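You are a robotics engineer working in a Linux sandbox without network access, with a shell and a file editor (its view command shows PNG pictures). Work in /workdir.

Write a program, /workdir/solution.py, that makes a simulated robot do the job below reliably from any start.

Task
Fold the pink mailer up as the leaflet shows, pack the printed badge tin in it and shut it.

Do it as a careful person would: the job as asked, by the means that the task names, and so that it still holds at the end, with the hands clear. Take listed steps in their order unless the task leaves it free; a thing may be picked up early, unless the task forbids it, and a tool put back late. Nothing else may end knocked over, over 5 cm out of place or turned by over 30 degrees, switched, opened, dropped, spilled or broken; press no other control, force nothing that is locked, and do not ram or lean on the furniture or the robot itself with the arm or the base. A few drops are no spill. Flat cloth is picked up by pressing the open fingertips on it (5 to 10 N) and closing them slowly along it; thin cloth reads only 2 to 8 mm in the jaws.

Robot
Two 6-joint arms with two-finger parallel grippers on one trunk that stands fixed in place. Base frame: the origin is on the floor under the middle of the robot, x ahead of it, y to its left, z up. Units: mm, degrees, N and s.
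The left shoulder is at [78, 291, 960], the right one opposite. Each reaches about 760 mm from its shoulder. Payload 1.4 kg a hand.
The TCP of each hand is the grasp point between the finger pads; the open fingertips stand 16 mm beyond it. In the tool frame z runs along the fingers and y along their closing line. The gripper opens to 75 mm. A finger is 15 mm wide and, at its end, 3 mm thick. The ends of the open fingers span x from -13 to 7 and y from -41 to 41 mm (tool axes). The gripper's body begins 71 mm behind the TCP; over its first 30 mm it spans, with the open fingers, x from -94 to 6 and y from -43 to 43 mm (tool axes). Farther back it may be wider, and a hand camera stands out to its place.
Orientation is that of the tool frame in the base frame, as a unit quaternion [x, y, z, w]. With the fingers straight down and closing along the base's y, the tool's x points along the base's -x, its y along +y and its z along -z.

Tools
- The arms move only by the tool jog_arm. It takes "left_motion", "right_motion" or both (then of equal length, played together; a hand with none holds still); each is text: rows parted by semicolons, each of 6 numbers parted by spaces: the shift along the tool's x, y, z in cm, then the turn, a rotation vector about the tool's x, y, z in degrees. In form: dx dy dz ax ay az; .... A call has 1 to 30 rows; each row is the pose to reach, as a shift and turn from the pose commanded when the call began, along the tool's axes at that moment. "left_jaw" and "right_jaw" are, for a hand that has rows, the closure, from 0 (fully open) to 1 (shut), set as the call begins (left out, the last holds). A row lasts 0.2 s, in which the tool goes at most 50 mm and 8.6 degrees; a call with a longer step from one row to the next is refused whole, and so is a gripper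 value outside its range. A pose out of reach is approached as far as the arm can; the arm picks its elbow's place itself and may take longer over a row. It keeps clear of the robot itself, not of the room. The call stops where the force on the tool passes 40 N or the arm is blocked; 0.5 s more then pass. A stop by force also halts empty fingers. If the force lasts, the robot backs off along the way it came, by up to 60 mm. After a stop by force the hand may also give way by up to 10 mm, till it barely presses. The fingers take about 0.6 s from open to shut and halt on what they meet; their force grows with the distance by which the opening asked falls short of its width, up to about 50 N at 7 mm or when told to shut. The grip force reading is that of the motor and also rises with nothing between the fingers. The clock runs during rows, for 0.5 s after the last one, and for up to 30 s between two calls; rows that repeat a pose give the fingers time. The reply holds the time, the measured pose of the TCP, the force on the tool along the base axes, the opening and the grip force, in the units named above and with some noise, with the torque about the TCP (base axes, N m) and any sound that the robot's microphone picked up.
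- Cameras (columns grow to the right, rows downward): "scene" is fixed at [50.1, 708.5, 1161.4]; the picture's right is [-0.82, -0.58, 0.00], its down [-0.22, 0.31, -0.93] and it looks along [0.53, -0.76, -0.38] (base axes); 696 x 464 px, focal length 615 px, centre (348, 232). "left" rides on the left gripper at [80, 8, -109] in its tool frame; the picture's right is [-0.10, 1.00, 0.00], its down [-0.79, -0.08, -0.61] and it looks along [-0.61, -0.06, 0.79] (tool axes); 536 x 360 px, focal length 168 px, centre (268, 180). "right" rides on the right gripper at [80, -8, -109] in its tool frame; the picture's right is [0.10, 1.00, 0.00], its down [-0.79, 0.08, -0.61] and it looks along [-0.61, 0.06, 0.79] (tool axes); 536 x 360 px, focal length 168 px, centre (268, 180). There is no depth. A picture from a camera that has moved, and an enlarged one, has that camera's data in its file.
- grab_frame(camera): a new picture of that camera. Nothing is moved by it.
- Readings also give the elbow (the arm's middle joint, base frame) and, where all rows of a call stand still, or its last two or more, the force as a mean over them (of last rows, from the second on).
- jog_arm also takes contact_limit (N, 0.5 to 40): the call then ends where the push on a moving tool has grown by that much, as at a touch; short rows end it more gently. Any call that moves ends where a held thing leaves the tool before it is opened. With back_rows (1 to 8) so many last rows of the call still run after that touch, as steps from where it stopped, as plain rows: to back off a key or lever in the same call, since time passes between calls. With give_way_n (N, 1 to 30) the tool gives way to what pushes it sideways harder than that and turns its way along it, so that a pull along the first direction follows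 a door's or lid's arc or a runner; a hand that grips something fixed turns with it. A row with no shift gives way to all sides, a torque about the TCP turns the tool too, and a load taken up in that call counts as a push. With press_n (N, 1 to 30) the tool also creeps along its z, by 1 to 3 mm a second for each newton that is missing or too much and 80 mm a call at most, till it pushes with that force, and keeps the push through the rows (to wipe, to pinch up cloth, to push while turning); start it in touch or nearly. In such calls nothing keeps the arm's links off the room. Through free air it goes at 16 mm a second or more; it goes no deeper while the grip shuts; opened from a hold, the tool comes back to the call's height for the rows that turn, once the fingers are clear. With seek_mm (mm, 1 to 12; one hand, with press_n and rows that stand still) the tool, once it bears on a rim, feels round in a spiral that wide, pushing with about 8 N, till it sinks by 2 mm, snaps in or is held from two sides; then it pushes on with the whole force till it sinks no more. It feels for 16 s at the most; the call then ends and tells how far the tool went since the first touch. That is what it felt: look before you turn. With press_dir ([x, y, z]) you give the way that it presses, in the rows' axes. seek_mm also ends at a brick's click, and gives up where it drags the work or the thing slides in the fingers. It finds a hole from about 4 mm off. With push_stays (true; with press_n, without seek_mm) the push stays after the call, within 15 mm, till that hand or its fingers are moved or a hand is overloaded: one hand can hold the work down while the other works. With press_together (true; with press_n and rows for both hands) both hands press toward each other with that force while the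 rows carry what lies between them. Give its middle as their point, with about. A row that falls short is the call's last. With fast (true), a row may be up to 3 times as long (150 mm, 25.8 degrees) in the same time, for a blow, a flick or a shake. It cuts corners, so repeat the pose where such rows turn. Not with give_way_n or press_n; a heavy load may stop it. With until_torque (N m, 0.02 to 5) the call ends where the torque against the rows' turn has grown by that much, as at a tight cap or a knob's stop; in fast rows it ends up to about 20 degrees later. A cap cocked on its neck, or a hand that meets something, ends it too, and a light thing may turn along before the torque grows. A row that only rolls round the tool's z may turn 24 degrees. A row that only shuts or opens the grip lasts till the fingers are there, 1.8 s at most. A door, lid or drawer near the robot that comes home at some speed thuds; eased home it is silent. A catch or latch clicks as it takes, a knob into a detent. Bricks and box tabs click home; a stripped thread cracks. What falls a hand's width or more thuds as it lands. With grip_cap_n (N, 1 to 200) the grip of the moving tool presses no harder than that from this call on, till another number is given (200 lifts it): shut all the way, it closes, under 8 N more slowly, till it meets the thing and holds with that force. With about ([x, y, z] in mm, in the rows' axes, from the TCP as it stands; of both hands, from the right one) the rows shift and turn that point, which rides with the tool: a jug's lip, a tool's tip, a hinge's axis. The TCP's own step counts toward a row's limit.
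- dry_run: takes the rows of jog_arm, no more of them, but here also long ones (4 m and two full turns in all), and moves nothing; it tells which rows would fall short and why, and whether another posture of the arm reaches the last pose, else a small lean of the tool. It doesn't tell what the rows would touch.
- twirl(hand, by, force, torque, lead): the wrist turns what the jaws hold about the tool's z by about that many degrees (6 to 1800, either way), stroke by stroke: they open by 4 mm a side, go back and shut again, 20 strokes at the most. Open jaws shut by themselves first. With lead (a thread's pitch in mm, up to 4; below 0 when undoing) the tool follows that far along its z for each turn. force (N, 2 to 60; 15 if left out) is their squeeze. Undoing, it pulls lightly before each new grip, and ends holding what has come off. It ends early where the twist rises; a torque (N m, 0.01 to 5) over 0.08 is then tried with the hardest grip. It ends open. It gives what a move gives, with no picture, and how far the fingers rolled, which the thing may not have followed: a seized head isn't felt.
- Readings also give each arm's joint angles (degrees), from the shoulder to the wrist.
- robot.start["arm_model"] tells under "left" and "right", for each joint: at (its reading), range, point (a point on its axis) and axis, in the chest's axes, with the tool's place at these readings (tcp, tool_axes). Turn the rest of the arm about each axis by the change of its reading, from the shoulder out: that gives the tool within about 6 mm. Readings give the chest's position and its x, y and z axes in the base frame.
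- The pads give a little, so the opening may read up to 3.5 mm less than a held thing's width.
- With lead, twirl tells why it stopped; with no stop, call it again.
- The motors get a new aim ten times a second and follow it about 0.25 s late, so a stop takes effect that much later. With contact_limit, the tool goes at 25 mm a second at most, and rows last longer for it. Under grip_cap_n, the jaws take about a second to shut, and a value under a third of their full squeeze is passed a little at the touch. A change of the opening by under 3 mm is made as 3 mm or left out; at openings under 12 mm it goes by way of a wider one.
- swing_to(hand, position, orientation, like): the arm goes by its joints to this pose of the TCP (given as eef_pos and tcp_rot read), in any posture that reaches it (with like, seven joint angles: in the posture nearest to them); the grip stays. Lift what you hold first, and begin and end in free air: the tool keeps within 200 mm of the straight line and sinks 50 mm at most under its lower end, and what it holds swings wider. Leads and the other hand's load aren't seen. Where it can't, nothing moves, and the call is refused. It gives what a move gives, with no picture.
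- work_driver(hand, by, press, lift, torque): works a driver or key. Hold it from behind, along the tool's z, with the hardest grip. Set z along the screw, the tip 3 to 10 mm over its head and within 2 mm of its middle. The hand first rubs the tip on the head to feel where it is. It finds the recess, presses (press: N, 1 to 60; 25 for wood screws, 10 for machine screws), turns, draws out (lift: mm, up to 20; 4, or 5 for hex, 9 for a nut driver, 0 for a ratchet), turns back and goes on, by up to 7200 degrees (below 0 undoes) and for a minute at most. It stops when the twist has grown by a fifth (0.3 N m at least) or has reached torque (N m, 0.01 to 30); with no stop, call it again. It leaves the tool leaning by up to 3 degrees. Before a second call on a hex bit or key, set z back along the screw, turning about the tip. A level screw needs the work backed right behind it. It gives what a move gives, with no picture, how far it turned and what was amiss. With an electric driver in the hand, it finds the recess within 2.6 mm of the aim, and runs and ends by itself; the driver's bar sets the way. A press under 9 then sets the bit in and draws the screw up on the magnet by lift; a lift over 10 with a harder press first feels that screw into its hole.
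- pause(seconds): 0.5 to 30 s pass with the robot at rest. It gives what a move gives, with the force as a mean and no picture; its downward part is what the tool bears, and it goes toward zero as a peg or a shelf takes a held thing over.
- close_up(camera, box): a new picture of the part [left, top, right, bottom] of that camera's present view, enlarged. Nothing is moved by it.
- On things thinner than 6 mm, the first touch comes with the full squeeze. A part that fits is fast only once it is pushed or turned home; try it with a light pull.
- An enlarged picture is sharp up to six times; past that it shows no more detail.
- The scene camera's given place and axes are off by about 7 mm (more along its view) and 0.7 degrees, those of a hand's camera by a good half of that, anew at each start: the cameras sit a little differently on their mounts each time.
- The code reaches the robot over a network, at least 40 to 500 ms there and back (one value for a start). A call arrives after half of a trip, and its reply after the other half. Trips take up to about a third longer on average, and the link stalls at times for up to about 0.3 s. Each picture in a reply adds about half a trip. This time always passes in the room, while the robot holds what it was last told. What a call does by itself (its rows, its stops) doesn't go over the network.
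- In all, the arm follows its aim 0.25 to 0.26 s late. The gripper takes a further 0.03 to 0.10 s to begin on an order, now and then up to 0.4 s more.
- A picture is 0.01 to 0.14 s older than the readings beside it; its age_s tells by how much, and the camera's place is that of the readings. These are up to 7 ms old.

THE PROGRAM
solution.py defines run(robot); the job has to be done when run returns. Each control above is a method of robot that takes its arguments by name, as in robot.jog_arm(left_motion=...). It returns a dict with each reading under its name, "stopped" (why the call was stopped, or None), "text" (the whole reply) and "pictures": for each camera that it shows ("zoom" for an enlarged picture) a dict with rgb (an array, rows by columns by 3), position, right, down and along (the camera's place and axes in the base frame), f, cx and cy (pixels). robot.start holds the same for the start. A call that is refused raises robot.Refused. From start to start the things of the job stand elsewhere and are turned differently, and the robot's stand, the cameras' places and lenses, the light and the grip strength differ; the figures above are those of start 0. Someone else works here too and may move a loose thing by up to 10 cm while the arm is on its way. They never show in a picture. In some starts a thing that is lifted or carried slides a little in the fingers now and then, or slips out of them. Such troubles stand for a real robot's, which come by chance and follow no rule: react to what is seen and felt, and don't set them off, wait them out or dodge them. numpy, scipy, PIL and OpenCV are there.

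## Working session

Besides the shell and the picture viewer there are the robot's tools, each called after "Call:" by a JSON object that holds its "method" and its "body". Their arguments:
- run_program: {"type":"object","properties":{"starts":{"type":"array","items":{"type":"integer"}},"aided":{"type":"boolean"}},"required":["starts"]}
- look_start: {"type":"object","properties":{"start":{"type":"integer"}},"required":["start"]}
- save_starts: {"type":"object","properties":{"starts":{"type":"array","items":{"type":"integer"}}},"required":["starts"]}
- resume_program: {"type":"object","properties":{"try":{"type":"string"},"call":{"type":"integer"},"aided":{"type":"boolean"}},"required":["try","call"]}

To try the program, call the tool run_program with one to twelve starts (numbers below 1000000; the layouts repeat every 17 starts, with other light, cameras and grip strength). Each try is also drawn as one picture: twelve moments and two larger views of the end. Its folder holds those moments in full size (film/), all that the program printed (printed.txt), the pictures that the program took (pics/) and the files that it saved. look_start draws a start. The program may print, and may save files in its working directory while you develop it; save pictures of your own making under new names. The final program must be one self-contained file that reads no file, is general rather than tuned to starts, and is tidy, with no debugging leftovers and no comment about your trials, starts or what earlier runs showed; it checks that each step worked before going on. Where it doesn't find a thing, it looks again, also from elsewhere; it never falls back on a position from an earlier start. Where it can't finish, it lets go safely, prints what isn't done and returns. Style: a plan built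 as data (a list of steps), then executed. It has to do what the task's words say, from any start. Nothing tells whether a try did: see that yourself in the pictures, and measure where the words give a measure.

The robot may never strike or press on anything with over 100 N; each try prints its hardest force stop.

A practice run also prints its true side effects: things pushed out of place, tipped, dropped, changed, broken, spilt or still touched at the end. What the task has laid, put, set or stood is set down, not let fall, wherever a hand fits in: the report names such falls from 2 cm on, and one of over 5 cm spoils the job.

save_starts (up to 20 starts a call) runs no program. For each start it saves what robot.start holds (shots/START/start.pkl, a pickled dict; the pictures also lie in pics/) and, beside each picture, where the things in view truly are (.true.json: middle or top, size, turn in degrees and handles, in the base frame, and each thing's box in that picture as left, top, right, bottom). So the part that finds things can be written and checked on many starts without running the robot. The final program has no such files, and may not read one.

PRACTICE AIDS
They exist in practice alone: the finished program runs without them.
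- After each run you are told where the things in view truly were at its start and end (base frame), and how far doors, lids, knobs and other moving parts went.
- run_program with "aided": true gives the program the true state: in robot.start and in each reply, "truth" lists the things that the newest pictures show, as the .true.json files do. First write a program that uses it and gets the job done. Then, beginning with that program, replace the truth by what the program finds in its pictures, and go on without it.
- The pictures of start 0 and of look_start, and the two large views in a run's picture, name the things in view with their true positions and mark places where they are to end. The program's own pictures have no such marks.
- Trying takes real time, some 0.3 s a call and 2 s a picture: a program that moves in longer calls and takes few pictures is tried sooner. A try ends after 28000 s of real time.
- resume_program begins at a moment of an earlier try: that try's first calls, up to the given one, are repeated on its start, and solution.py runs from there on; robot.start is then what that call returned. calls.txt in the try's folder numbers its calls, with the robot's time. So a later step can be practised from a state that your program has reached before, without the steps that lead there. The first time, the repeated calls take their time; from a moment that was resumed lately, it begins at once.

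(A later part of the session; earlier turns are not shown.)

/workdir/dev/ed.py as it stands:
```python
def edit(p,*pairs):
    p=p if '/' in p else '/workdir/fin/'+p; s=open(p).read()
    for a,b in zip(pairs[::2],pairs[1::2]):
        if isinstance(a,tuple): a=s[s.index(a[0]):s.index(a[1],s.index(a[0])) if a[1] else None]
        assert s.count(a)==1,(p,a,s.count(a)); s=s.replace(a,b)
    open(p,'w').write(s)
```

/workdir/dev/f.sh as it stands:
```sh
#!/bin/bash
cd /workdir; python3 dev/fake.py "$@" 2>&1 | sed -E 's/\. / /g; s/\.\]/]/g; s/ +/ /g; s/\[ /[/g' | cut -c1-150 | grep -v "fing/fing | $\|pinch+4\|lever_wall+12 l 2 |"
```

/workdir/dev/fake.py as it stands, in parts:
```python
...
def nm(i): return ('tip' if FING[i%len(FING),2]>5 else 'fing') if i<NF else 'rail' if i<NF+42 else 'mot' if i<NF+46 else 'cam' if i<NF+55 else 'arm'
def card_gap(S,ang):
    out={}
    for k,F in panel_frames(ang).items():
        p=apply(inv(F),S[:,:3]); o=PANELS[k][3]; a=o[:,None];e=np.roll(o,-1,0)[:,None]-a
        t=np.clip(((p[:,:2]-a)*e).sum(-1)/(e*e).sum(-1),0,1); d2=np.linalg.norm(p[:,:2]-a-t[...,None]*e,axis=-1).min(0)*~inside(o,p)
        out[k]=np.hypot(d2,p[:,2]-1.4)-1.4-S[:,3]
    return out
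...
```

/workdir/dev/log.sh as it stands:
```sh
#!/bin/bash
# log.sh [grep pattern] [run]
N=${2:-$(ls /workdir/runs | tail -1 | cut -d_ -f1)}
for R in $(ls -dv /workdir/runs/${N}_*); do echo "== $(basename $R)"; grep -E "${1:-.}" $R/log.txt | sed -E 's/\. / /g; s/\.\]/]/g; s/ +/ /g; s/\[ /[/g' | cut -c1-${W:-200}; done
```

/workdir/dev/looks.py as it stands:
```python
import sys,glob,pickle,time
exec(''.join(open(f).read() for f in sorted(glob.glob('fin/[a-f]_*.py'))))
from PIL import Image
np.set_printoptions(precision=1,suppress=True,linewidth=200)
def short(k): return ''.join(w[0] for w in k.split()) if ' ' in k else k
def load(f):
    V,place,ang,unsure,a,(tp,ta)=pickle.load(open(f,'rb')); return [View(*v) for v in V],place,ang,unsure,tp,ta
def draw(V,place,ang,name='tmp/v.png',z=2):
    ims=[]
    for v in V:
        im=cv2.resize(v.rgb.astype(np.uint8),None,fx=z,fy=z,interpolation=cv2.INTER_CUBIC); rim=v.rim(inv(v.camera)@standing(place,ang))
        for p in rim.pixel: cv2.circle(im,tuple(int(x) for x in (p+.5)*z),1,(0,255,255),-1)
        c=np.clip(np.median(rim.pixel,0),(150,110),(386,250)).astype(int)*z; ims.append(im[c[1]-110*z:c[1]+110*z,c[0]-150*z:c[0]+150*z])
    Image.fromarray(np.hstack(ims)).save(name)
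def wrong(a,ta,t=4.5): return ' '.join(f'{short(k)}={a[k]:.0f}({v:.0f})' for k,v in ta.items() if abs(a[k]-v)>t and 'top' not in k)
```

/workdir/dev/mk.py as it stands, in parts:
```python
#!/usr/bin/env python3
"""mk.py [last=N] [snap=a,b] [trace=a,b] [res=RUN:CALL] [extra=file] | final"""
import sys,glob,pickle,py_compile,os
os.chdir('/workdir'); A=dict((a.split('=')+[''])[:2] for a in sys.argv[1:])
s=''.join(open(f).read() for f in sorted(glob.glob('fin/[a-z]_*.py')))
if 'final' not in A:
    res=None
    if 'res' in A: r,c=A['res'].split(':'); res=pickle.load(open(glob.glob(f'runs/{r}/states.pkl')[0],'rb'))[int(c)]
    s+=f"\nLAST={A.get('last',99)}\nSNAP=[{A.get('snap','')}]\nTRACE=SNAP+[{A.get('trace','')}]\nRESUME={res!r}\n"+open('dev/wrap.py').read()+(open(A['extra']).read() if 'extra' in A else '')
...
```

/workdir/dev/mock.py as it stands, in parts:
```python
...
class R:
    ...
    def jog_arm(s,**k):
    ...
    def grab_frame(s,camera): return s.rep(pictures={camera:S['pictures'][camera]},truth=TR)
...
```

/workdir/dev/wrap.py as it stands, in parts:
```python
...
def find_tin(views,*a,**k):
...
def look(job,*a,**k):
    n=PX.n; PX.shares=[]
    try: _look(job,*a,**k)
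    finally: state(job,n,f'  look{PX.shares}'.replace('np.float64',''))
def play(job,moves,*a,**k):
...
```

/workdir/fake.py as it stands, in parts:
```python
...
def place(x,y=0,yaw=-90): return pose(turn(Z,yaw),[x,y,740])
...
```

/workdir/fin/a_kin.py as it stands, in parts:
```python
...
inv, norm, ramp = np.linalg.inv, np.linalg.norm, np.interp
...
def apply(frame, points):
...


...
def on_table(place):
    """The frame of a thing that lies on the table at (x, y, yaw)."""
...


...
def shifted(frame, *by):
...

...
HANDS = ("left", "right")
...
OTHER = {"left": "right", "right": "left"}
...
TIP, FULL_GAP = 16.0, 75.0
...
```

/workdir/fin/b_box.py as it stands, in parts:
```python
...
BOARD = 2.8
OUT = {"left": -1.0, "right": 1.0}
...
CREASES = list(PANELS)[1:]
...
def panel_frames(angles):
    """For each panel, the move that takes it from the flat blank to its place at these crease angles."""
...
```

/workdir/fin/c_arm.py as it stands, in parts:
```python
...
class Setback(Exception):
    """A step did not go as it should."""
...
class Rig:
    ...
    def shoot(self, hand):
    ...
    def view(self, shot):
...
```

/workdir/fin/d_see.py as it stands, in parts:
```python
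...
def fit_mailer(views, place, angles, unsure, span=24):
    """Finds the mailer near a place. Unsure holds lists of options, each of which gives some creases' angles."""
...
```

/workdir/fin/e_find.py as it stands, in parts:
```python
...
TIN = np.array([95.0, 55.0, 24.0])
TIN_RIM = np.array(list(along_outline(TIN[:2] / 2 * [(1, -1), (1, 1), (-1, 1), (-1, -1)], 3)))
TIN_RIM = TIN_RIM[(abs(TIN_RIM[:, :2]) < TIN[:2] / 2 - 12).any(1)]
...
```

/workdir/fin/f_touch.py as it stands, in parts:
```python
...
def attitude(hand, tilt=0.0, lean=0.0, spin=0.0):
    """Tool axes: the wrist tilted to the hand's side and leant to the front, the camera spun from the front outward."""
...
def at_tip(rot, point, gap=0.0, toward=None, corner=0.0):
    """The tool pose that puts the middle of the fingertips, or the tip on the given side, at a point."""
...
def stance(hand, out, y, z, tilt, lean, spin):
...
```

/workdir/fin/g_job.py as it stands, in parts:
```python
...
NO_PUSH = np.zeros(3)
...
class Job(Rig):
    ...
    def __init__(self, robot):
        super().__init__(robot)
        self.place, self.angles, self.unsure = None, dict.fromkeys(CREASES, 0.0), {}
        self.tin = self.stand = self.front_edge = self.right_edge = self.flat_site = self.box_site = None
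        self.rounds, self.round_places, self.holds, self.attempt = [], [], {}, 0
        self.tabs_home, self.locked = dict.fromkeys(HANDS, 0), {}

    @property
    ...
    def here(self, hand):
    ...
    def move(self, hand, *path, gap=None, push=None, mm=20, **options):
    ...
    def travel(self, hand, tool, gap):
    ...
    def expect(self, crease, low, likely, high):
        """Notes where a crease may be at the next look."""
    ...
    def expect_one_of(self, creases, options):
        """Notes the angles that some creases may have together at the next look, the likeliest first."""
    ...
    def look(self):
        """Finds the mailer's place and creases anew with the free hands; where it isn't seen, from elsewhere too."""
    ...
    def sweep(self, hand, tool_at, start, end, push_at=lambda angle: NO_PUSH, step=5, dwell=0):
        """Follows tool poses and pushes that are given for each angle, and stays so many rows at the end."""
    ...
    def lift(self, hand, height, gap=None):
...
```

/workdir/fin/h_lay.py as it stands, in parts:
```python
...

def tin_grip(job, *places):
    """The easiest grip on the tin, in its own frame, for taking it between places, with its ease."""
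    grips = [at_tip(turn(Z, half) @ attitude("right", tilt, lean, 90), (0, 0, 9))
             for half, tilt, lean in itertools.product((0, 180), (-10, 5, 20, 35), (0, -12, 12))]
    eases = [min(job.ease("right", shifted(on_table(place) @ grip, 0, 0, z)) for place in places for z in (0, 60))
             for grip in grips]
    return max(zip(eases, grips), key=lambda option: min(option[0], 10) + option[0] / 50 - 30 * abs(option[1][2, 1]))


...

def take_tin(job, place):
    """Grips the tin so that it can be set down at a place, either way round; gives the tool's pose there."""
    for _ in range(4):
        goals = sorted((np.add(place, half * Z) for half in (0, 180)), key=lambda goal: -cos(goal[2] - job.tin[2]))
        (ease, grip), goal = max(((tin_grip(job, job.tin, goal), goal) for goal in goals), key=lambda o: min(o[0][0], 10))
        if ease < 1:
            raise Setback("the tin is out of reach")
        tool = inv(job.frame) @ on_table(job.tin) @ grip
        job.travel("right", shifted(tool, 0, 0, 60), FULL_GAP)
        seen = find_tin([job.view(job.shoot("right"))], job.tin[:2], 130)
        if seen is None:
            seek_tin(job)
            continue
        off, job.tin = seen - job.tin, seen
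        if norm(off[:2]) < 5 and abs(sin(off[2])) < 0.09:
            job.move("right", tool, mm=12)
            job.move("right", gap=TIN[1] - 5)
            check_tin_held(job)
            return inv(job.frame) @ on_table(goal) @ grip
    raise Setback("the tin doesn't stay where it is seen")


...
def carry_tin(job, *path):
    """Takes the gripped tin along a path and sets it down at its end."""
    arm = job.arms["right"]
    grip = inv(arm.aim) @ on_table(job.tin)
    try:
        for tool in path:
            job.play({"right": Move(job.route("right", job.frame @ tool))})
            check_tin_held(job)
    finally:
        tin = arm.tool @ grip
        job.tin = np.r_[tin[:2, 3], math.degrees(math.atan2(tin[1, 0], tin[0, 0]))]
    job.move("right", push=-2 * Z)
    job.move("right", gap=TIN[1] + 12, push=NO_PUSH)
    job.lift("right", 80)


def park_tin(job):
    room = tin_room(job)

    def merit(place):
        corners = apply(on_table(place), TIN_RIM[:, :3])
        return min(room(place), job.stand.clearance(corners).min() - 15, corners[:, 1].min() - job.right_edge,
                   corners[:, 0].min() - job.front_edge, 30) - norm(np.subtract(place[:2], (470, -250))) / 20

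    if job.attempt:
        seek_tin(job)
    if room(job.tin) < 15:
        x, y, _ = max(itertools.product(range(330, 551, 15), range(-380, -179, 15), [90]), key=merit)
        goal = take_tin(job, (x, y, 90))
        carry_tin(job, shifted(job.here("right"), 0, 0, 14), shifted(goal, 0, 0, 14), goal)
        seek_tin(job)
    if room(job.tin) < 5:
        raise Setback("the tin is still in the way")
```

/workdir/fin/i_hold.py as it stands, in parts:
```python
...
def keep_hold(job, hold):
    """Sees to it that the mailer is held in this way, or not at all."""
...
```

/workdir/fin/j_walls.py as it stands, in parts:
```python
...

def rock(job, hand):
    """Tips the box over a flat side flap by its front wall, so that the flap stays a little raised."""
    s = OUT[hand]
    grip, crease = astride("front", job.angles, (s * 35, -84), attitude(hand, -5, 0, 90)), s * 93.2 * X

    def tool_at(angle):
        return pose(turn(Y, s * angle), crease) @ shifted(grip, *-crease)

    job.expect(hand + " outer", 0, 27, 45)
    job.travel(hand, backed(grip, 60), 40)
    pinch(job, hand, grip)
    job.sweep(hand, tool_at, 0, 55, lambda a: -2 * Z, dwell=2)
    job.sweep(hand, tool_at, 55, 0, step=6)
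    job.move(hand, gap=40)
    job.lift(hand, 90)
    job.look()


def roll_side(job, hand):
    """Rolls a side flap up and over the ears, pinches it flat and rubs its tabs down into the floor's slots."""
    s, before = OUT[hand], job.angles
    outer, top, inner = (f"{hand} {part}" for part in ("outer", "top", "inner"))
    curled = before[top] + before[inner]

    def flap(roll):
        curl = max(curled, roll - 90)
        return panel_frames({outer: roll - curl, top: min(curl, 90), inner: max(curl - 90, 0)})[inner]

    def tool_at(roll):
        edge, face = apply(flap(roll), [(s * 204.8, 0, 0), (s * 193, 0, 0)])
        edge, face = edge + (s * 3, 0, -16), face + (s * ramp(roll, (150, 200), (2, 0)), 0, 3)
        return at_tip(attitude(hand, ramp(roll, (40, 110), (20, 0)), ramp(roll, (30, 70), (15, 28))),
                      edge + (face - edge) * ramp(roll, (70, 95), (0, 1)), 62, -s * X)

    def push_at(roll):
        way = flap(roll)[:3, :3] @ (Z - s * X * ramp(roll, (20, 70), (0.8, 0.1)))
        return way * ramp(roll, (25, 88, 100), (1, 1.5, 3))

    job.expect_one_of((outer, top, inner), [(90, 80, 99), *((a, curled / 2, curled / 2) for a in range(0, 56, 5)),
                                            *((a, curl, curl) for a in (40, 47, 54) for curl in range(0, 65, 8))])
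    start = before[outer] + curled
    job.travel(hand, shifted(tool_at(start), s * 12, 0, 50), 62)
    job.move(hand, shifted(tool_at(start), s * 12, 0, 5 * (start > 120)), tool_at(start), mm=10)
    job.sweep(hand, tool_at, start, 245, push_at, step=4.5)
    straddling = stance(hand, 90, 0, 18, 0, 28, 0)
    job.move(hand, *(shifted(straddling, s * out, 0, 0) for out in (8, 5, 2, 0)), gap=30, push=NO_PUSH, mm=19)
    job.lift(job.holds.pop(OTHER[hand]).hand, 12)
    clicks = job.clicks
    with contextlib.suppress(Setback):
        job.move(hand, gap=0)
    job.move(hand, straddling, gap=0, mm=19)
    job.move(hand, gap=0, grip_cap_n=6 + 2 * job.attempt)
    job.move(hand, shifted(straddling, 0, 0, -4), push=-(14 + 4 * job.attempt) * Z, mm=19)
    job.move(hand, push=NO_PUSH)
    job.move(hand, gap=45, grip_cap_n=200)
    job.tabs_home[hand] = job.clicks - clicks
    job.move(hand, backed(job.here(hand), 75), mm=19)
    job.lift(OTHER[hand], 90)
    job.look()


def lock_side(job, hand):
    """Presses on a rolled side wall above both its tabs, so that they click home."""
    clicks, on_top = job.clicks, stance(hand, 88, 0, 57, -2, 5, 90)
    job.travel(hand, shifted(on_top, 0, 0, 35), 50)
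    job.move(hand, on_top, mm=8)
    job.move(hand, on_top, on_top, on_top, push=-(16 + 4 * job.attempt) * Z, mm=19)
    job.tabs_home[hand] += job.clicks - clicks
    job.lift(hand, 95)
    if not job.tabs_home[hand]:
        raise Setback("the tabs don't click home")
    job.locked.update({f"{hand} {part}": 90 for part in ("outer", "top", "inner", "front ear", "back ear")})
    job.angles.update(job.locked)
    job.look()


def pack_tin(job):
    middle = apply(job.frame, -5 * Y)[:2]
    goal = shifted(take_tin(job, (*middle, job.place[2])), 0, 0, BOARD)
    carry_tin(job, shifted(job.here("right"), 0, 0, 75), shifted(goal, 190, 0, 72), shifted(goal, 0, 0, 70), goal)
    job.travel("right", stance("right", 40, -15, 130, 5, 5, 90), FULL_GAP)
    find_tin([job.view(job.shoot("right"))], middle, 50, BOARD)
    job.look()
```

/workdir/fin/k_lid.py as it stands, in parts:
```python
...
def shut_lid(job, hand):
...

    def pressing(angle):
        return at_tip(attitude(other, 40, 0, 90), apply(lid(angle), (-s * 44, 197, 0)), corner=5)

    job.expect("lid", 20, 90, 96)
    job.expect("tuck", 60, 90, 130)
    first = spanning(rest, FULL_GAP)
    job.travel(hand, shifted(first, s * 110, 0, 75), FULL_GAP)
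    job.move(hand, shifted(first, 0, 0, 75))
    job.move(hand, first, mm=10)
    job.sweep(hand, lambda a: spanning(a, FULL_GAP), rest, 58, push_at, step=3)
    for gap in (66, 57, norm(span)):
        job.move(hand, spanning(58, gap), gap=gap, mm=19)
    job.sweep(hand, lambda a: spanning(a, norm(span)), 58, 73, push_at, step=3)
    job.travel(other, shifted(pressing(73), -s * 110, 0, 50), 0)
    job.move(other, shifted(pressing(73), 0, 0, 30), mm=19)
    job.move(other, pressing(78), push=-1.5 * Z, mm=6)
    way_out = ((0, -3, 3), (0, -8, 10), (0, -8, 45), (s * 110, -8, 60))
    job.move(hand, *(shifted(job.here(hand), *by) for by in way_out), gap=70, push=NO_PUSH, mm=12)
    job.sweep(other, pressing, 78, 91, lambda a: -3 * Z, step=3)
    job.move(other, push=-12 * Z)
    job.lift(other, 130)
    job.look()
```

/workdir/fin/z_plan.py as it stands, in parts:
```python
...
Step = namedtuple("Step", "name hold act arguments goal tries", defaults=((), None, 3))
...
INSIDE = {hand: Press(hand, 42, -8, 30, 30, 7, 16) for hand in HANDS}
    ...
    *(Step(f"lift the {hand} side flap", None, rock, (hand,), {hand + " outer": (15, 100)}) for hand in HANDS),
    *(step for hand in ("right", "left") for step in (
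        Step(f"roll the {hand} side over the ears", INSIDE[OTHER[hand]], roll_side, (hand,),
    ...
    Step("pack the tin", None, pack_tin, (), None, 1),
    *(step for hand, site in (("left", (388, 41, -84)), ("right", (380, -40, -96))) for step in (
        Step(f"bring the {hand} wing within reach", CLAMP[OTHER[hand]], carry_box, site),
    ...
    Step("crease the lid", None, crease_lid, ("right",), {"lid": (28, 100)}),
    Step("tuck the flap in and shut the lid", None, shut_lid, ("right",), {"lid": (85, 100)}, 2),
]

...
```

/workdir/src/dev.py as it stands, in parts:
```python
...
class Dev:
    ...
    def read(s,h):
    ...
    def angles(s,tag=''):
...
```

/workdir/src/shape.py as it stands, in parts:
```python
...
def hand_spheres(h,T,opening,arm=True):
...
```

```bash
cd /workdir && cat > tmp/q.py <<'E'
import sys; __name__='x'
exec(open('dev/fake.py').read())
ang={c:90 for c in CREASES}; ang.update({'lid':0,'tuck':0,'left wing':0,'right wing':0})
B=on_table((393,42,-88))
for tilt in (5,20,35,45):
  for lean in (0,6,12):
    o={}
    for z in (12,30,50,80):
        T=at_tip(attitude('right',tilt,lean,90),(0,-5+lean*.7,z)); S=hand_spheres('right',B@T,64); S[:,:3]=apply(inv(B),S[:,:3])
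        for k,d in card_gap(S,ang).items():
            if k!='floor' and d.min()<10: kk=k+':'+nm(d.argmin()); o[kk]=min(o.get(kk,99),round(d.min()))
    print(tilt,lean,o)
E
python3 tmp/q.py
```

```text
5 0 {'front:fing': 6, 'lid:fing': 6, 'tuck:arm': -6, 'tuck:fing': 7}
5 6 {'front:fing': 3, 'lid:fing': 10}
5 12 {'front:fing': 1}
20 0 {'front:fing': 4, 'lid:fing': 6, 'tuck:arm': -8, 'tuck:fing': 6}
20 6 {'front:fing': 3, 'lid:fing': 10, 'tuck:arm': 9}
20 12 {'front:fing': -1}
35 0 {'front:fing': 3, 'lid:fing': 6, 'tuck:arm': -8, 'tuck:fing': 6}
35 6 {'front:fing': 0, 'lid:fing': 9, 'tuck:arm': 8}
35 12 {'front:fing': -4}
45 0 {'front:fing': 0, 'back:fing': 9, 'lid:fing': 6, 'tuck:arm': -8, 'tuck:fing': 6}
45 6 {'front:fing': -3, 'lid:fing': 8, 'tuck:arm': 7}
45 12 {'front:fing': -5}
```

```bash
cd /workdir && python3 - <<'E'
import sys; sys.path.insert(0,'dev')
from ed import edit
edit('h_lay.py','def tin_grip(job, *places):','def tin_grip(job, leans, *places):','(-10, 5, 20, 35), (0, -12, 12))]','(-10, 5, 20, 35), leans)]',
'def take_tin(job, place):','def take_tin(job, place, leans):',
'''        (ease, grip), goal = max(((tin_grip(job, job.tin, goal), goal) for goal in goals), key=lambda o: min(o[0][0], 10))
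''','''        options = [(*tin_grip(job, leans, job.tin, goal), goal) for goal in goals]
        ease, grip, goal = max(options, key=lambda option: min(option[0], 10))
''','take_tin(job, (x, y, 90))','take_tin(job, (x, y, 90), (0, -12, 12))','job.move("right", push=-2 * Z)','job.move("right", push=-3 * Z)','gap=TIN[1] + 12','gap=TIN[1] + 9')
edit('j_walls.py',('def pack_tin',None),'''def tin_in_box(job):
    """Looks whether the tin lies in the box, clear of where the lid's flaps will come down."""
    job.travel("right", stance("right", 40, -15, 130, 5, 5, 90), FULL_GAP)
    seen = find_tin([job.view(job.shoot("right"))], job.place[:2], 50, BOARD)
    if seen is None:
        return False
    job.tin = seen
    return (abs(apply(inv(job.frame) @ on_table(seen), TIN_RIM[:, :3]) - 6 * Y)[:, :2] < (79, 56)).all()


def pack_tin(job):
    if not (job.attempt and tin_in_box(job)):
        goal = shifted(take_tin(job, job.place, (6,)), 0, 2, BOARD)
        way = ((175, 0, 12), (175, 0, 66), (0, 0, 66), (0, 0, 0))
        carry_tin(job, shifted(job.here("right"), 0, 0, 14), *(shifted(goal, *by) for by in way))
        if not tin_in_box(job):
            raise Setback("the tin is not seen to lie in the box")
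    job.look()


''')
E
dev/f.sh 2,11 23 23; dev/mk.py; python3 dev/mock.py 2 | tail -3; dev/mk.py res=052_start11:641 snap=34
```

```text
== 2 [329 40 -87] [322 -163 -21]
 carry_tin+6 r 9 | floor:tip=4@7-8
 tin [402 40 -90]
== 11 [367 40 -87] [526 -116 -58]
 carry_tin+6 r 9 | floor:tip=4@7-8
 tin [406 40 -90]
mock ok t=1233 calls=592
```

Call:
{"method": "resume_program", "body": {"try": "052_start11", "call": 641, "aided": true}}

```text
start 11: the program ran to its end; ended at 1501 s after 52 calls; force stops 0; side effects: none; picture: runs/055_start11/film.png
truly, at the start (base frame, mm): pink mailer middle [480.0, 286.0, 741.0], turned 61.0 degrees; printed badge tin middle [523.0, -117.0, 752.0], turned -58.0 degrees; pink mailer inside top [477.0, 288.0, 743.0], turned 61.0 degrees; pink mailer tuck flap middle [268.0, 403.0, 741.0], turned to -0.0 degrees (shut 90.0, open 0.0); pink mailer right lid wing middle [384.0, 455.0, 741.0], turned to 0.0 degrees (shut 90.0, open 0.0); pink mailer lid middle [336.0, 366.0, 741.0], turned to -0.0 degrees (shut 90.0, open 0.0); pink mailer right back ear middle [464.0, 426.0, 741.0], turned to 0.0 degrees (shut 90.0, open 0.0); small yellow t-shirt middle [447.0, 858.0, 775.0], its own corners (two of the hem, then the upper outer ends) [[369.0, 851.0, 745.0], [441.0, 861.0, 745.0], [498.0, 757.0, 745.0], [393.0, 933.0, 745.0]], the middle of its top edge [532.0, 834.0, 749.0], 21% lying open; pink mailer back wall middle [407.0, 326.0, 741.0], turned to -0.0 degrees (shut 90.0, open 0.0); pink mailer left lid wing middle [286.0, 278.0, 741.0], turned to 0.0 degrees (shut 90.0, open 0.0); pink mailer right wall top middle [553.0, 417.0, 741.0], turned to 0.0 degrees (shut 90.0, open 0.0); pink mailer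 right inner wall middle [567.0, 443.0, 741.0], turned to 0.0 degrees (shut 90.0, open 0.0); pink mailer right outer wall middle [538.0, 391.0, 741.0], turned to -0.0 degrees (shut 90.0, open 0.0); shirt tote middle [552.0, 845.0, 770.0], turned -90.0 degrees; pink mailer left back ear middle [353.0, 225.0, 741.0], turned to 0.0 degrees (shut 90.0, open 0.0)
truly, at the end (base frame, mm): pink mailer middle [380.0, -1.0, 741.0], turned -96.0 degrees; pink mailer right wall top middle [370.0, -91.0, 795.0], turned to 80.2 degrees (shut 90.0, open 0.0); pink mailer left wall top middle [390.0, 88.0, 795.0], turned to 80.7 degrees (shut 90.0, open 0.0); pink mailer right outer wall middle [369.0, -94.0, 768.0], turned to 89.6 degrees (shut 90.0, open 0.0); pink mailer right inner wall middle [370.0, -87.0, 770.0], turned to 99.0 degrees (shut 90.0, open 0.0); pink mailer left outer wall middle [390.0, 91.0, 768.0], turned to 89.5 degrees (shut 90.0, open 0.0); pink mailer lid middle [380.0, -2.0, 792.0], turned to 91.3 degrees (shut 90.0, open 0.0); pink mailer back wall middle [435.0, -8.0, 768.0], turned to 91.0 degrees (shut 90.0, open 0.0); pink mailer front wall middle [323.0, 5.0, 768.0], turned to 89.4 degrees (shut 90.0, open 0.0); pink mailer tuck flap middle [326.0, 4.0, 767.0], turned to 88.3 degrees (shut 90.0, open 0.0)
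truly, parts that move: pink mailer tuck flap turns from 90 (shut) to 0 (open) degrees: -0 at the start, -17.3 to 144.5 on the way, 88.3 at the end; pink mailer right lid wing turns from 90 (shut) to 0 (open) degrees: 0 at the start, -1.8 to 164.8 on the way, 88.8 at the end; pink mailer lid turns from 90 (shut) to 0 (open) degrees: -0 at the start, -6.5 to 91.4 on the way, 91.3 at the end; pink mailer right back ear turns from 90 (shut) to 0 (open) degrees: 0 at the start, -27.7 to 169 on the way, 89.5 at the end; pink mailer back wall turns from 90 (shut) to 0 (open) degrees: -0 at the start, -0 to 148.8 on the way, 91 at the end; pink mailer left lid wing turns from 90 (shut) to 0 (open) degrees: 0 at the start, 0 to 166.3 on the way, 88.8 at the end; pink mailer right wall top turns from 90 (shut) to 0 (open) degrees: 0 at the start, -0.3 to 92.5 on the way, 80.2 at the end; pink mailer right inner wall turns from 90 (shut) to 0 (open) degrees: 0 at the start, -0.1 to 110.7 on the way, 99 at the end
```

```bash
cd /workdir && dev/log.sh | grep -v "views\|let_go" | head -34
```

```text
== 055_start11
[641] STEP 34 tuck the flap in and shut the lid t=1444
[642] shut_lid+23 r aim [138 -12 189] err [-2 1 -2] push [0 0 0] gap 74.9
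[644] snap [384 -1 -94] tuck=79 rw=88 lid=36 rbe=90 lw=88 rt=80 ri=99 ro=90 lo=90 lt=81 li=98 lfe=90 rfe=90
[645] shut_lid+24 r aim [28 -12 189] err [-2 1 -2] push [0 0 0] gap 74.9
[647] snap [384 -1 -94] back=91 front=90
[648] shut_lid+25 r aim [28 -12 114] err [-1 -1 1] push [0 0 0] gap 74.9
[650] snap [384 -1 -94] lid=38
[651] shut_lid+26 r aim [28 -29 85] err [-1 -3 -0] push [-0 -1 -1] gap 74.9
[653] snap [382 -2 -95] lid=60
[654] shut_lid+28 r aim [28 -25 85] err [-1 -6 -1] push [-0 -1 -1] gap 66.0
[656] snap [381 -1 -95] tuck=88
[657] shut_lid+28 r aim [28 -20 85] err [-2 -7 -0] push [-0 -1 -1] gap 57.2
[659] snap [380 -1 -95] tuck=100
[660] shut_lid+28 r aim [28 -17 86] err [-2 -8 0] push [-0 -1 -1] gap 51.5
[662] snap [380 -1 -95] tuck=110
[663] shut_lid+29 r aim [28 -23 66] err [-2 -6 -1] push [-0 -1 -2] gap 51.5
[665] snap [382 -0 -95] tuck=109 lid=77
[666] shut_lid+30 l aim [-150 -28 133] err [1 -2 -1] push [0 0 0] gap 0.0
[668] snap [382 -0 -95] 
[669] shut_lid+31 l aim [-40 -28 113] err [-0 -0 1] push [0 0 0] gap 0.0
[671] snap [382 -0 -96] 
[672] shut_lid+32 l aim [-40 -30 76] err [-2 -4 -0] push [0 0 -1] gap 0.0
[674] snap [383 -0 -95] lid=78
[675] shut_lid+34 r aim [138 -31 126] err [0 -0 -2] push [0 0 0] gap 70.2
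[677] snap [380 -2 -96] tuck=98 lbe=90
[678] shut_lid+35 l aim [-40 -32 56] err [-2 -4 -1] push [0 0 -3] gap 0.0
[680] snap [380 -1 -96] tuck=88 lid=91
[681] shut_lid+36 l aim [-40 -32 56] err [-3 -5 -3] push [0 0 -12] gap 0.0
[683] snap [380 -1 -96] 
[684] shut_lid+37 l aim [-40 -32 130] err [1 -2 0] push [0 0 0] gap 0.0
[686] snap [380 -1 -96] 
[692] look[(0.95)] [384 -1 -96] err [5 0 0] front=89 back=91 lid=90 tuck=85 lfe=92(90) lbe=84(90) lw=87 lo=88 lt=79 li=102(98) rfe=92(90) rbe=90 rw=86(89) ro=88 rt=79 ri=103(99)
[693] END t=1501
```

```bash
cd /workdir && cat > tmp/u4.py <<'E'
exec(open('dev/looks.py').read())
V,place,ang,unsure,tp,ta=load('runs/052_start11/look662.pkl'); ims=[]; print(ta)
for A in ({**ang,**ta},):
    p,a,sh=fit_mailer(V,place,A,[]); print(p,tp,sh,a['tuck'],a['lid']); draw(V[:2],p,a)
E
python3 tmp/u4.py | sed 's/np.float64//g'
```

```text
{'right wing': 88.5, 'lid': 82.2, 'right back ear': 89.5, 'left wing': 88.5, 'right top': 80.2, 'right inner': 99.0, 'right outer': 89.6, 'left back ear': 89.5, 'left outer': 89.5, 'left top': 80.7, 'left inner': 98.4, 'left front ear': 89.5, 'right front ear': 89.5}
[384.9  -2.  -97.1] [380.   -2.  -96.8] 0.9304589707927677 87.12115616334314 82.14792995548508
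```

View /workdir/tmp/v.png

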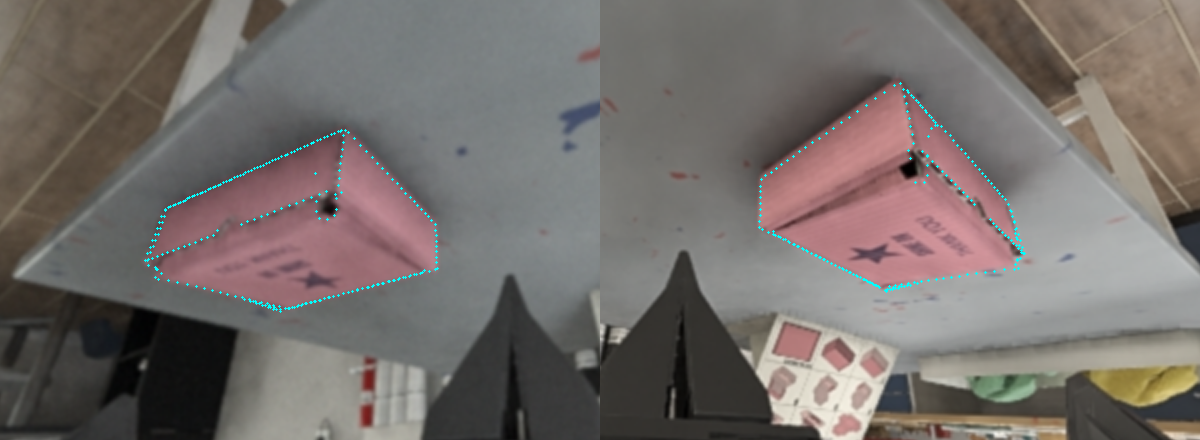

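```bash
cd /workdir && sed -n '653,657p' runs/052_start11/calls.txt; cat > solution.py <<'E'
def run(robot):
    def show(tag):
        r=robot.grab_frame(camera="scene"); T={t['name']:t for c in ('scene','right') for t in robot.grab_frame(camera=c)['truth']}
        print(tag,[(k[12:],t['now']) for k,t in T.items() if 'now' in t and ('lid' in k or 'tuck' in k or 'front wall' in k or 'back wall' in k)])
    print(robot.start['left_eef_pos']); show('pressed')
    robot.jog_arm(left_motion=';'.join(f'0 0 {-k*.4} 0 0 0' for k in range(1,21))); show('lifted')
    for k in range(2): robot.pause(seconds=30); show('wait')
E
```

```text
653 1470.0 s jog_arm
654 1471.9 s jog_arm
655 1473.8 s jog_arm
656 1476.8 s jog_arm
657 1481.2 s jog_arm
```

Call:
{"method": "resume_program", "body": {"try": "052_start11", "call": 655, "aided": true}}

```text
start 11: the program ran to its end; ended at 1543 s after 15 calls; force stops 0; side effects: none; picture: runs/056_start11/film.png
truly, at the start (base frame, mm): pink mailer middle [480.0, 286.0, 741.0], turned 61.0 degrees; printed badge tin middle [523.0, -117.0, 752.0], turned -58.0 degrees; pink mailer inside top [477.0, 288.0, 743.0], turned 61.0 degrees; pink mailer tuck flap middle [268.0, 403.0, 741.0], turned to -0.0 degrees (shut 90.0, open 0.0); pink mailer right lid wing middle [384.0, 455.0, 741.0], turned to 0.0 degrees (shut 90.0, open 0.0); pink mailer lid middle [336.0, 366.0, 741.0], turned to -0.0 degrees (shut 90.0, open 0.0); pink mailer right back ear middle [464.0, 426.0, 741.0], turned to 0.0 degrees (shut 90.0, open 0.0); small yellow t-shirt middle [447.0, 858.0, 775.0], its own corners (two of the hem, then the upper outer ends) [[369.0, 851.0, 745.0], [441.0, 861.0, 745.0], [498.0, 757.0, 745.0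], [393.0, 933.0, 745.0]], the middle of its top edge [532.0, 834.0, 749.0], 21% lying open; pink mailer back wall middle [407.0, 326.0, 741.0], turned to -0.0 degrees (shut 90.0, open 0.0); pink mailer left lid wing middle [286.0, 278.0, 741.0], turned to 0.0 degrees (shut 90.0, open 0.0); pink mailer right wall top middle [553.0, 417.0, 741.0], turned to 0.0 degrees (shut 90.0, open 0.0); pink mailer right inner wall middle [567.0, 443.0, 741.0], turned to 0.0 degrees (shut 90.0, open 0.0); pink mailer right outer wall middle [538.0, 391.0, 741.0], turned to -0.0 degrees (shut 90.0, open 0.0); shirt tote middle [552.0, 845.0, 770.0], turned -90.0 degrees; pink mailer left back ear middle [353.0, 225.0, 741.0], turned to 0.0 degrees (shut 90.0, open 0.0)
truly, at the end (base frame, mm): pink mailer middle [357.0, 42.0, 741.0], turned -97.0 degrees; printed badge tin middle [366.0, 55.0, 755.0], turned -99.0 degrees; pink mailer left wall top middle [368.0, 132.0, 795.0], turned to 80.7 degrees (shut 90.0, open 0.0); pink mailer left lid wing middle [367.0, 124.0, 773.0], turned to 88.8 degrees (shut 90.0, open 0.0); pink mailer left inner wall middle [367.0, 128.0, 770.0], turned to 98.4 degrees (shut 90.0, open 0.0); pink mailer left outer wall middle [368.0, 135.0, 768.0], turned to 89.5 degrees (shut 90.0, open 0.0); pink mailer lid middle [358.0, 42.0, 792.0], turned to 91.3 degrees (shut 90.0, open 0.0); pink mailer front wall middle [301.0, 49.0, 768.0], turned to 89.4 degrees (shut 90.0, open 0.0); pink mailer right wall top middle [347.0, -48.0, 795.0], turned to 80.2 degrees (shut 90.0, open 0.0); pink mailer right outer wall middle [346.0, -51.0, 768.0], turned to 89.6 degrees (shut 90.0, open 0.0); pink mailer right inner wall middle [347.0, -44.0, 770.0],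 turned to 99.0 degrees (shut 90.0, open 0.0)
truly, parts that move: pink mailer tuck flap turns from 90 (shut) to 0 (open) degrees: -0 at the start, -0 to 111 on the way, 88.2 at the end; pink mailer right lid wing turns from 90 (shut) to 0 (open) degrees: 0 at the start, 0 to 88.8 on the way, 88.8 at the end; pink mailer lid turns from 90 (shut) to 0 (open) degrees: -0 at the start, -0 to 91.4 on the way, 91.3 at the end; pink mailer right back ear turns from 90 (shut) to 0 (open) degrees: 0 at the start, 0 to 0 on the way, 0 at the end; pink mailer back wall turns from 90 (shut) to 0 (open) degrees: -0 at the start, -0 to -0 on the way, -0 at the end; pink mailer left lid wing turns from 90 (shut) to 0 (open) degrees: 0 at the start, 0 to 88.8 on the way, 88.8 at the end; pink mailer right wall top turns from 90 (shut) to 0 (open) degrees: 0 at the start, 0 to 80.2 on the way, 80.2 at the end; pink mailer right inner wall turns from 90 (shut) to 0 (open) degrees: 0 at the start, 0 to 99 on the way, 99 at the end
[351.1, 54.0, 804.8]
pressed [('left lid wing', 88.8), ('lid', 91.4), ('tuck flap', 88.2), ('front wall', 89.3), ('right lid wing', 88.8)]
lifted [('left lid wing', 88.8), ('lid', 91.3), ('front wall', 89.4)]
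wait [('left lid wing', 88.8), ('lid', 91.3), ('front wall', 89.4)]
wait [('left lid wing', 88.8), ('lid', 91.3), ('front wall', 89.4)]
```

```bash
cd /workdir; python3 - <<'E'
import sys; sys.path.insert(0,'dev')
from ed import edit
edit('j_walls.py',('    job.expect_one_of((outer','    start = before[outer]'),'''    job.expect_one_of((outer, top, inner), [(90, 80, 99), *SPRUNG_OPEN])
''','def rock(','''SPRUNG_OPEN = [(a, 0, 0) for a in range(0, 36, 5)] + [(a, c, c) for a in (40, 47, 54) for c in range(0, 65, 8)]


def side_creases(hand):
    return tuple(f"{hand} {part}" for part in ("outer", "top", "inner"))


def rock(''','''    outer, top, inner = (f"{hand} {part}" for part in ("outer", "top", "inner"))
''','''    outer, top, inner = side_creases(hand)
''','''    clicks = job.clicks
    with contextlib''','''    job.clicks = 0
    with contextlib''','''    job.tabs_home[hand] = job.clicks - clicks
''','',('def lock_side','def tin_in_box'),'''def close_side(job, hand):
    """Rolls a side wall, and presses on it above both its tabs so that they click home."""
    creases, on_top = side_creases(hand), stance(hand, 88, 0, 57, -2, 5, 90)
    if job.angles[creases[0]] < 76:
        roll_side(job, hand)
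    if job.angles[creases[0]] < 76:
        return
    keep_hold(job, None)
    job.travel(hand, shifted(on_top, 0, 0, 35), 50)
    job.move(hand, on_top, mm=8)
    job.move(hand, on_top, on_top, on_top, push=-(15 + 3 * job.attempt) * Z, mm=19)
    job.lift(hand, 95)
    if job.clicks:
        job.locked.update(dict.fromkeys((*creases, hand + " front ear", hand + " back ear"), 90))
        job.angles.update(job.locked)
    else:
        job.expect_one_of(creases, SPRUNG_OPEN[::-1])
    job.look()


def side_locked(hand):
    return lambda job: hand + " inner" in job.locked


''')
edit('g_job.py',"        self.tabs_home, self.locked = dict.fromkeys(HANDS, 0), {}\n","","self.place, self.angles, self.unsure = None, dict.fromkeys(CREASES, 0.0), {}","self.place, self.angles, self.unsure, self.locked = None, dict.fromkeys(CREASES, 0.0), {}, {}")
edit('z_plan.py',('    *(step for hand in ("right", "left") for step in (','    *(step for hand, site'),'''    *(Step(f"roll the {hand} side over the ears and lock it", INSIDE[OTHER[hand]], close_side, (hand,), side_locked(hand), 4)
      for hand in ("right", "left")),
    Step("pack the tin", None, pack_tin, tries=4),
''','''    Step("tuck the flap in and shut the lid", None, shut_lid, ("right",), {"lid": (85, 100)}, 2),
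''','''    Step("tuck the flap in", None, shut_lid, ("right",), {"lid": (70, 100)}),
    Step("press the lid home", None, press_lid_home, ("left",), {"lid": (88, 100)}),
''')
edit('k_lid.py','''    def pressing(angle):
        return at_tip(attitude(other, 40, 0, 90), apply(lid(angle), (-s * 44, 197, 0)), corner=5)

''','',('    job.travel(other, shifted(pressing(73)',None),'''    reach_lid(job, other, 78)
    way_out = ((0, -3, 3), (0, -8, 10), (0, -8, 45), (s * 110, -8, 60))
    job.move(hand, *(shifted(job.here(hand), *by) for by in way_out), gap=70, push=NO_PUSH, mm=12)
    press_lid(job, other, 78)


def on_lid(job, hand, angle):
    lid = panel_frames({**job.angles, "lid": angle})["lid"]
    return at_tip(attitude(hand, 40, 0, 90), apply(lid, (OUT[hand] * 44, 197, 0)), corner=5)


def reach_lid(job, hand, angle):
    tool = on_lid(job, hand, angle)
    job.travel(hand, shifted(tool, OUT[hand] * 110, 0, 57), 0)
    job.move(hand, shifted(tool, 0, 2, 37), mm=19)
    job.move(hand, tool, push=-1.5 * Z, mm=6)


def press_lid(job, hand, start):
    job.expect("lid", 20, 90, 96)
    job.sweep(hand, lambda a: on_lid(job, hand, a), start, 91, lambda a: -3 * Z, step=3)
    job.move(hand, push=-(6 + 2 * job.attempt) * Z)
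    job.move(hand, push=NO_PUSH)
    job.lift(hand, 130)
    job.look()


def press_lid_home(job, hand):
    reach_lid(job, hand, job.angles["lid"])
    press_lid(job, hand, job.angles["lid"])


''')
E
grep -n click dev/mock.py | cut -c1-200; dev/f.sh 2 19 40; dev/mk.py; python3 dev/mock.py 2 | tail -3
```

```text
27:        s.t+=.2*len(rows)+.8; return s.rep(text='heard: click, click' if k.get('grip_cap_n',200)<20 else '')
== 2 [329 40 -87] [322 -163 -21]
 carry_tin+6 r 9 | floor:tip=4@7-8
 tin [402 40 -90]
mock ok t=1234 calls=592
```

```bash
cd /workdir && python3 - <<'E'
import sys; sys.path.insert(0,'dev')
from ed import edit
edit('j_walls.py','    job.clicks = 0\n','','    start = before[outer] + curled\n','    start, job.clicks = before[outer] + curled, 0\n')
E
dev/mk.py; python3 dev/mock.py 11 | tail -3
```

```text
mock ok t=1257 calls=603
```

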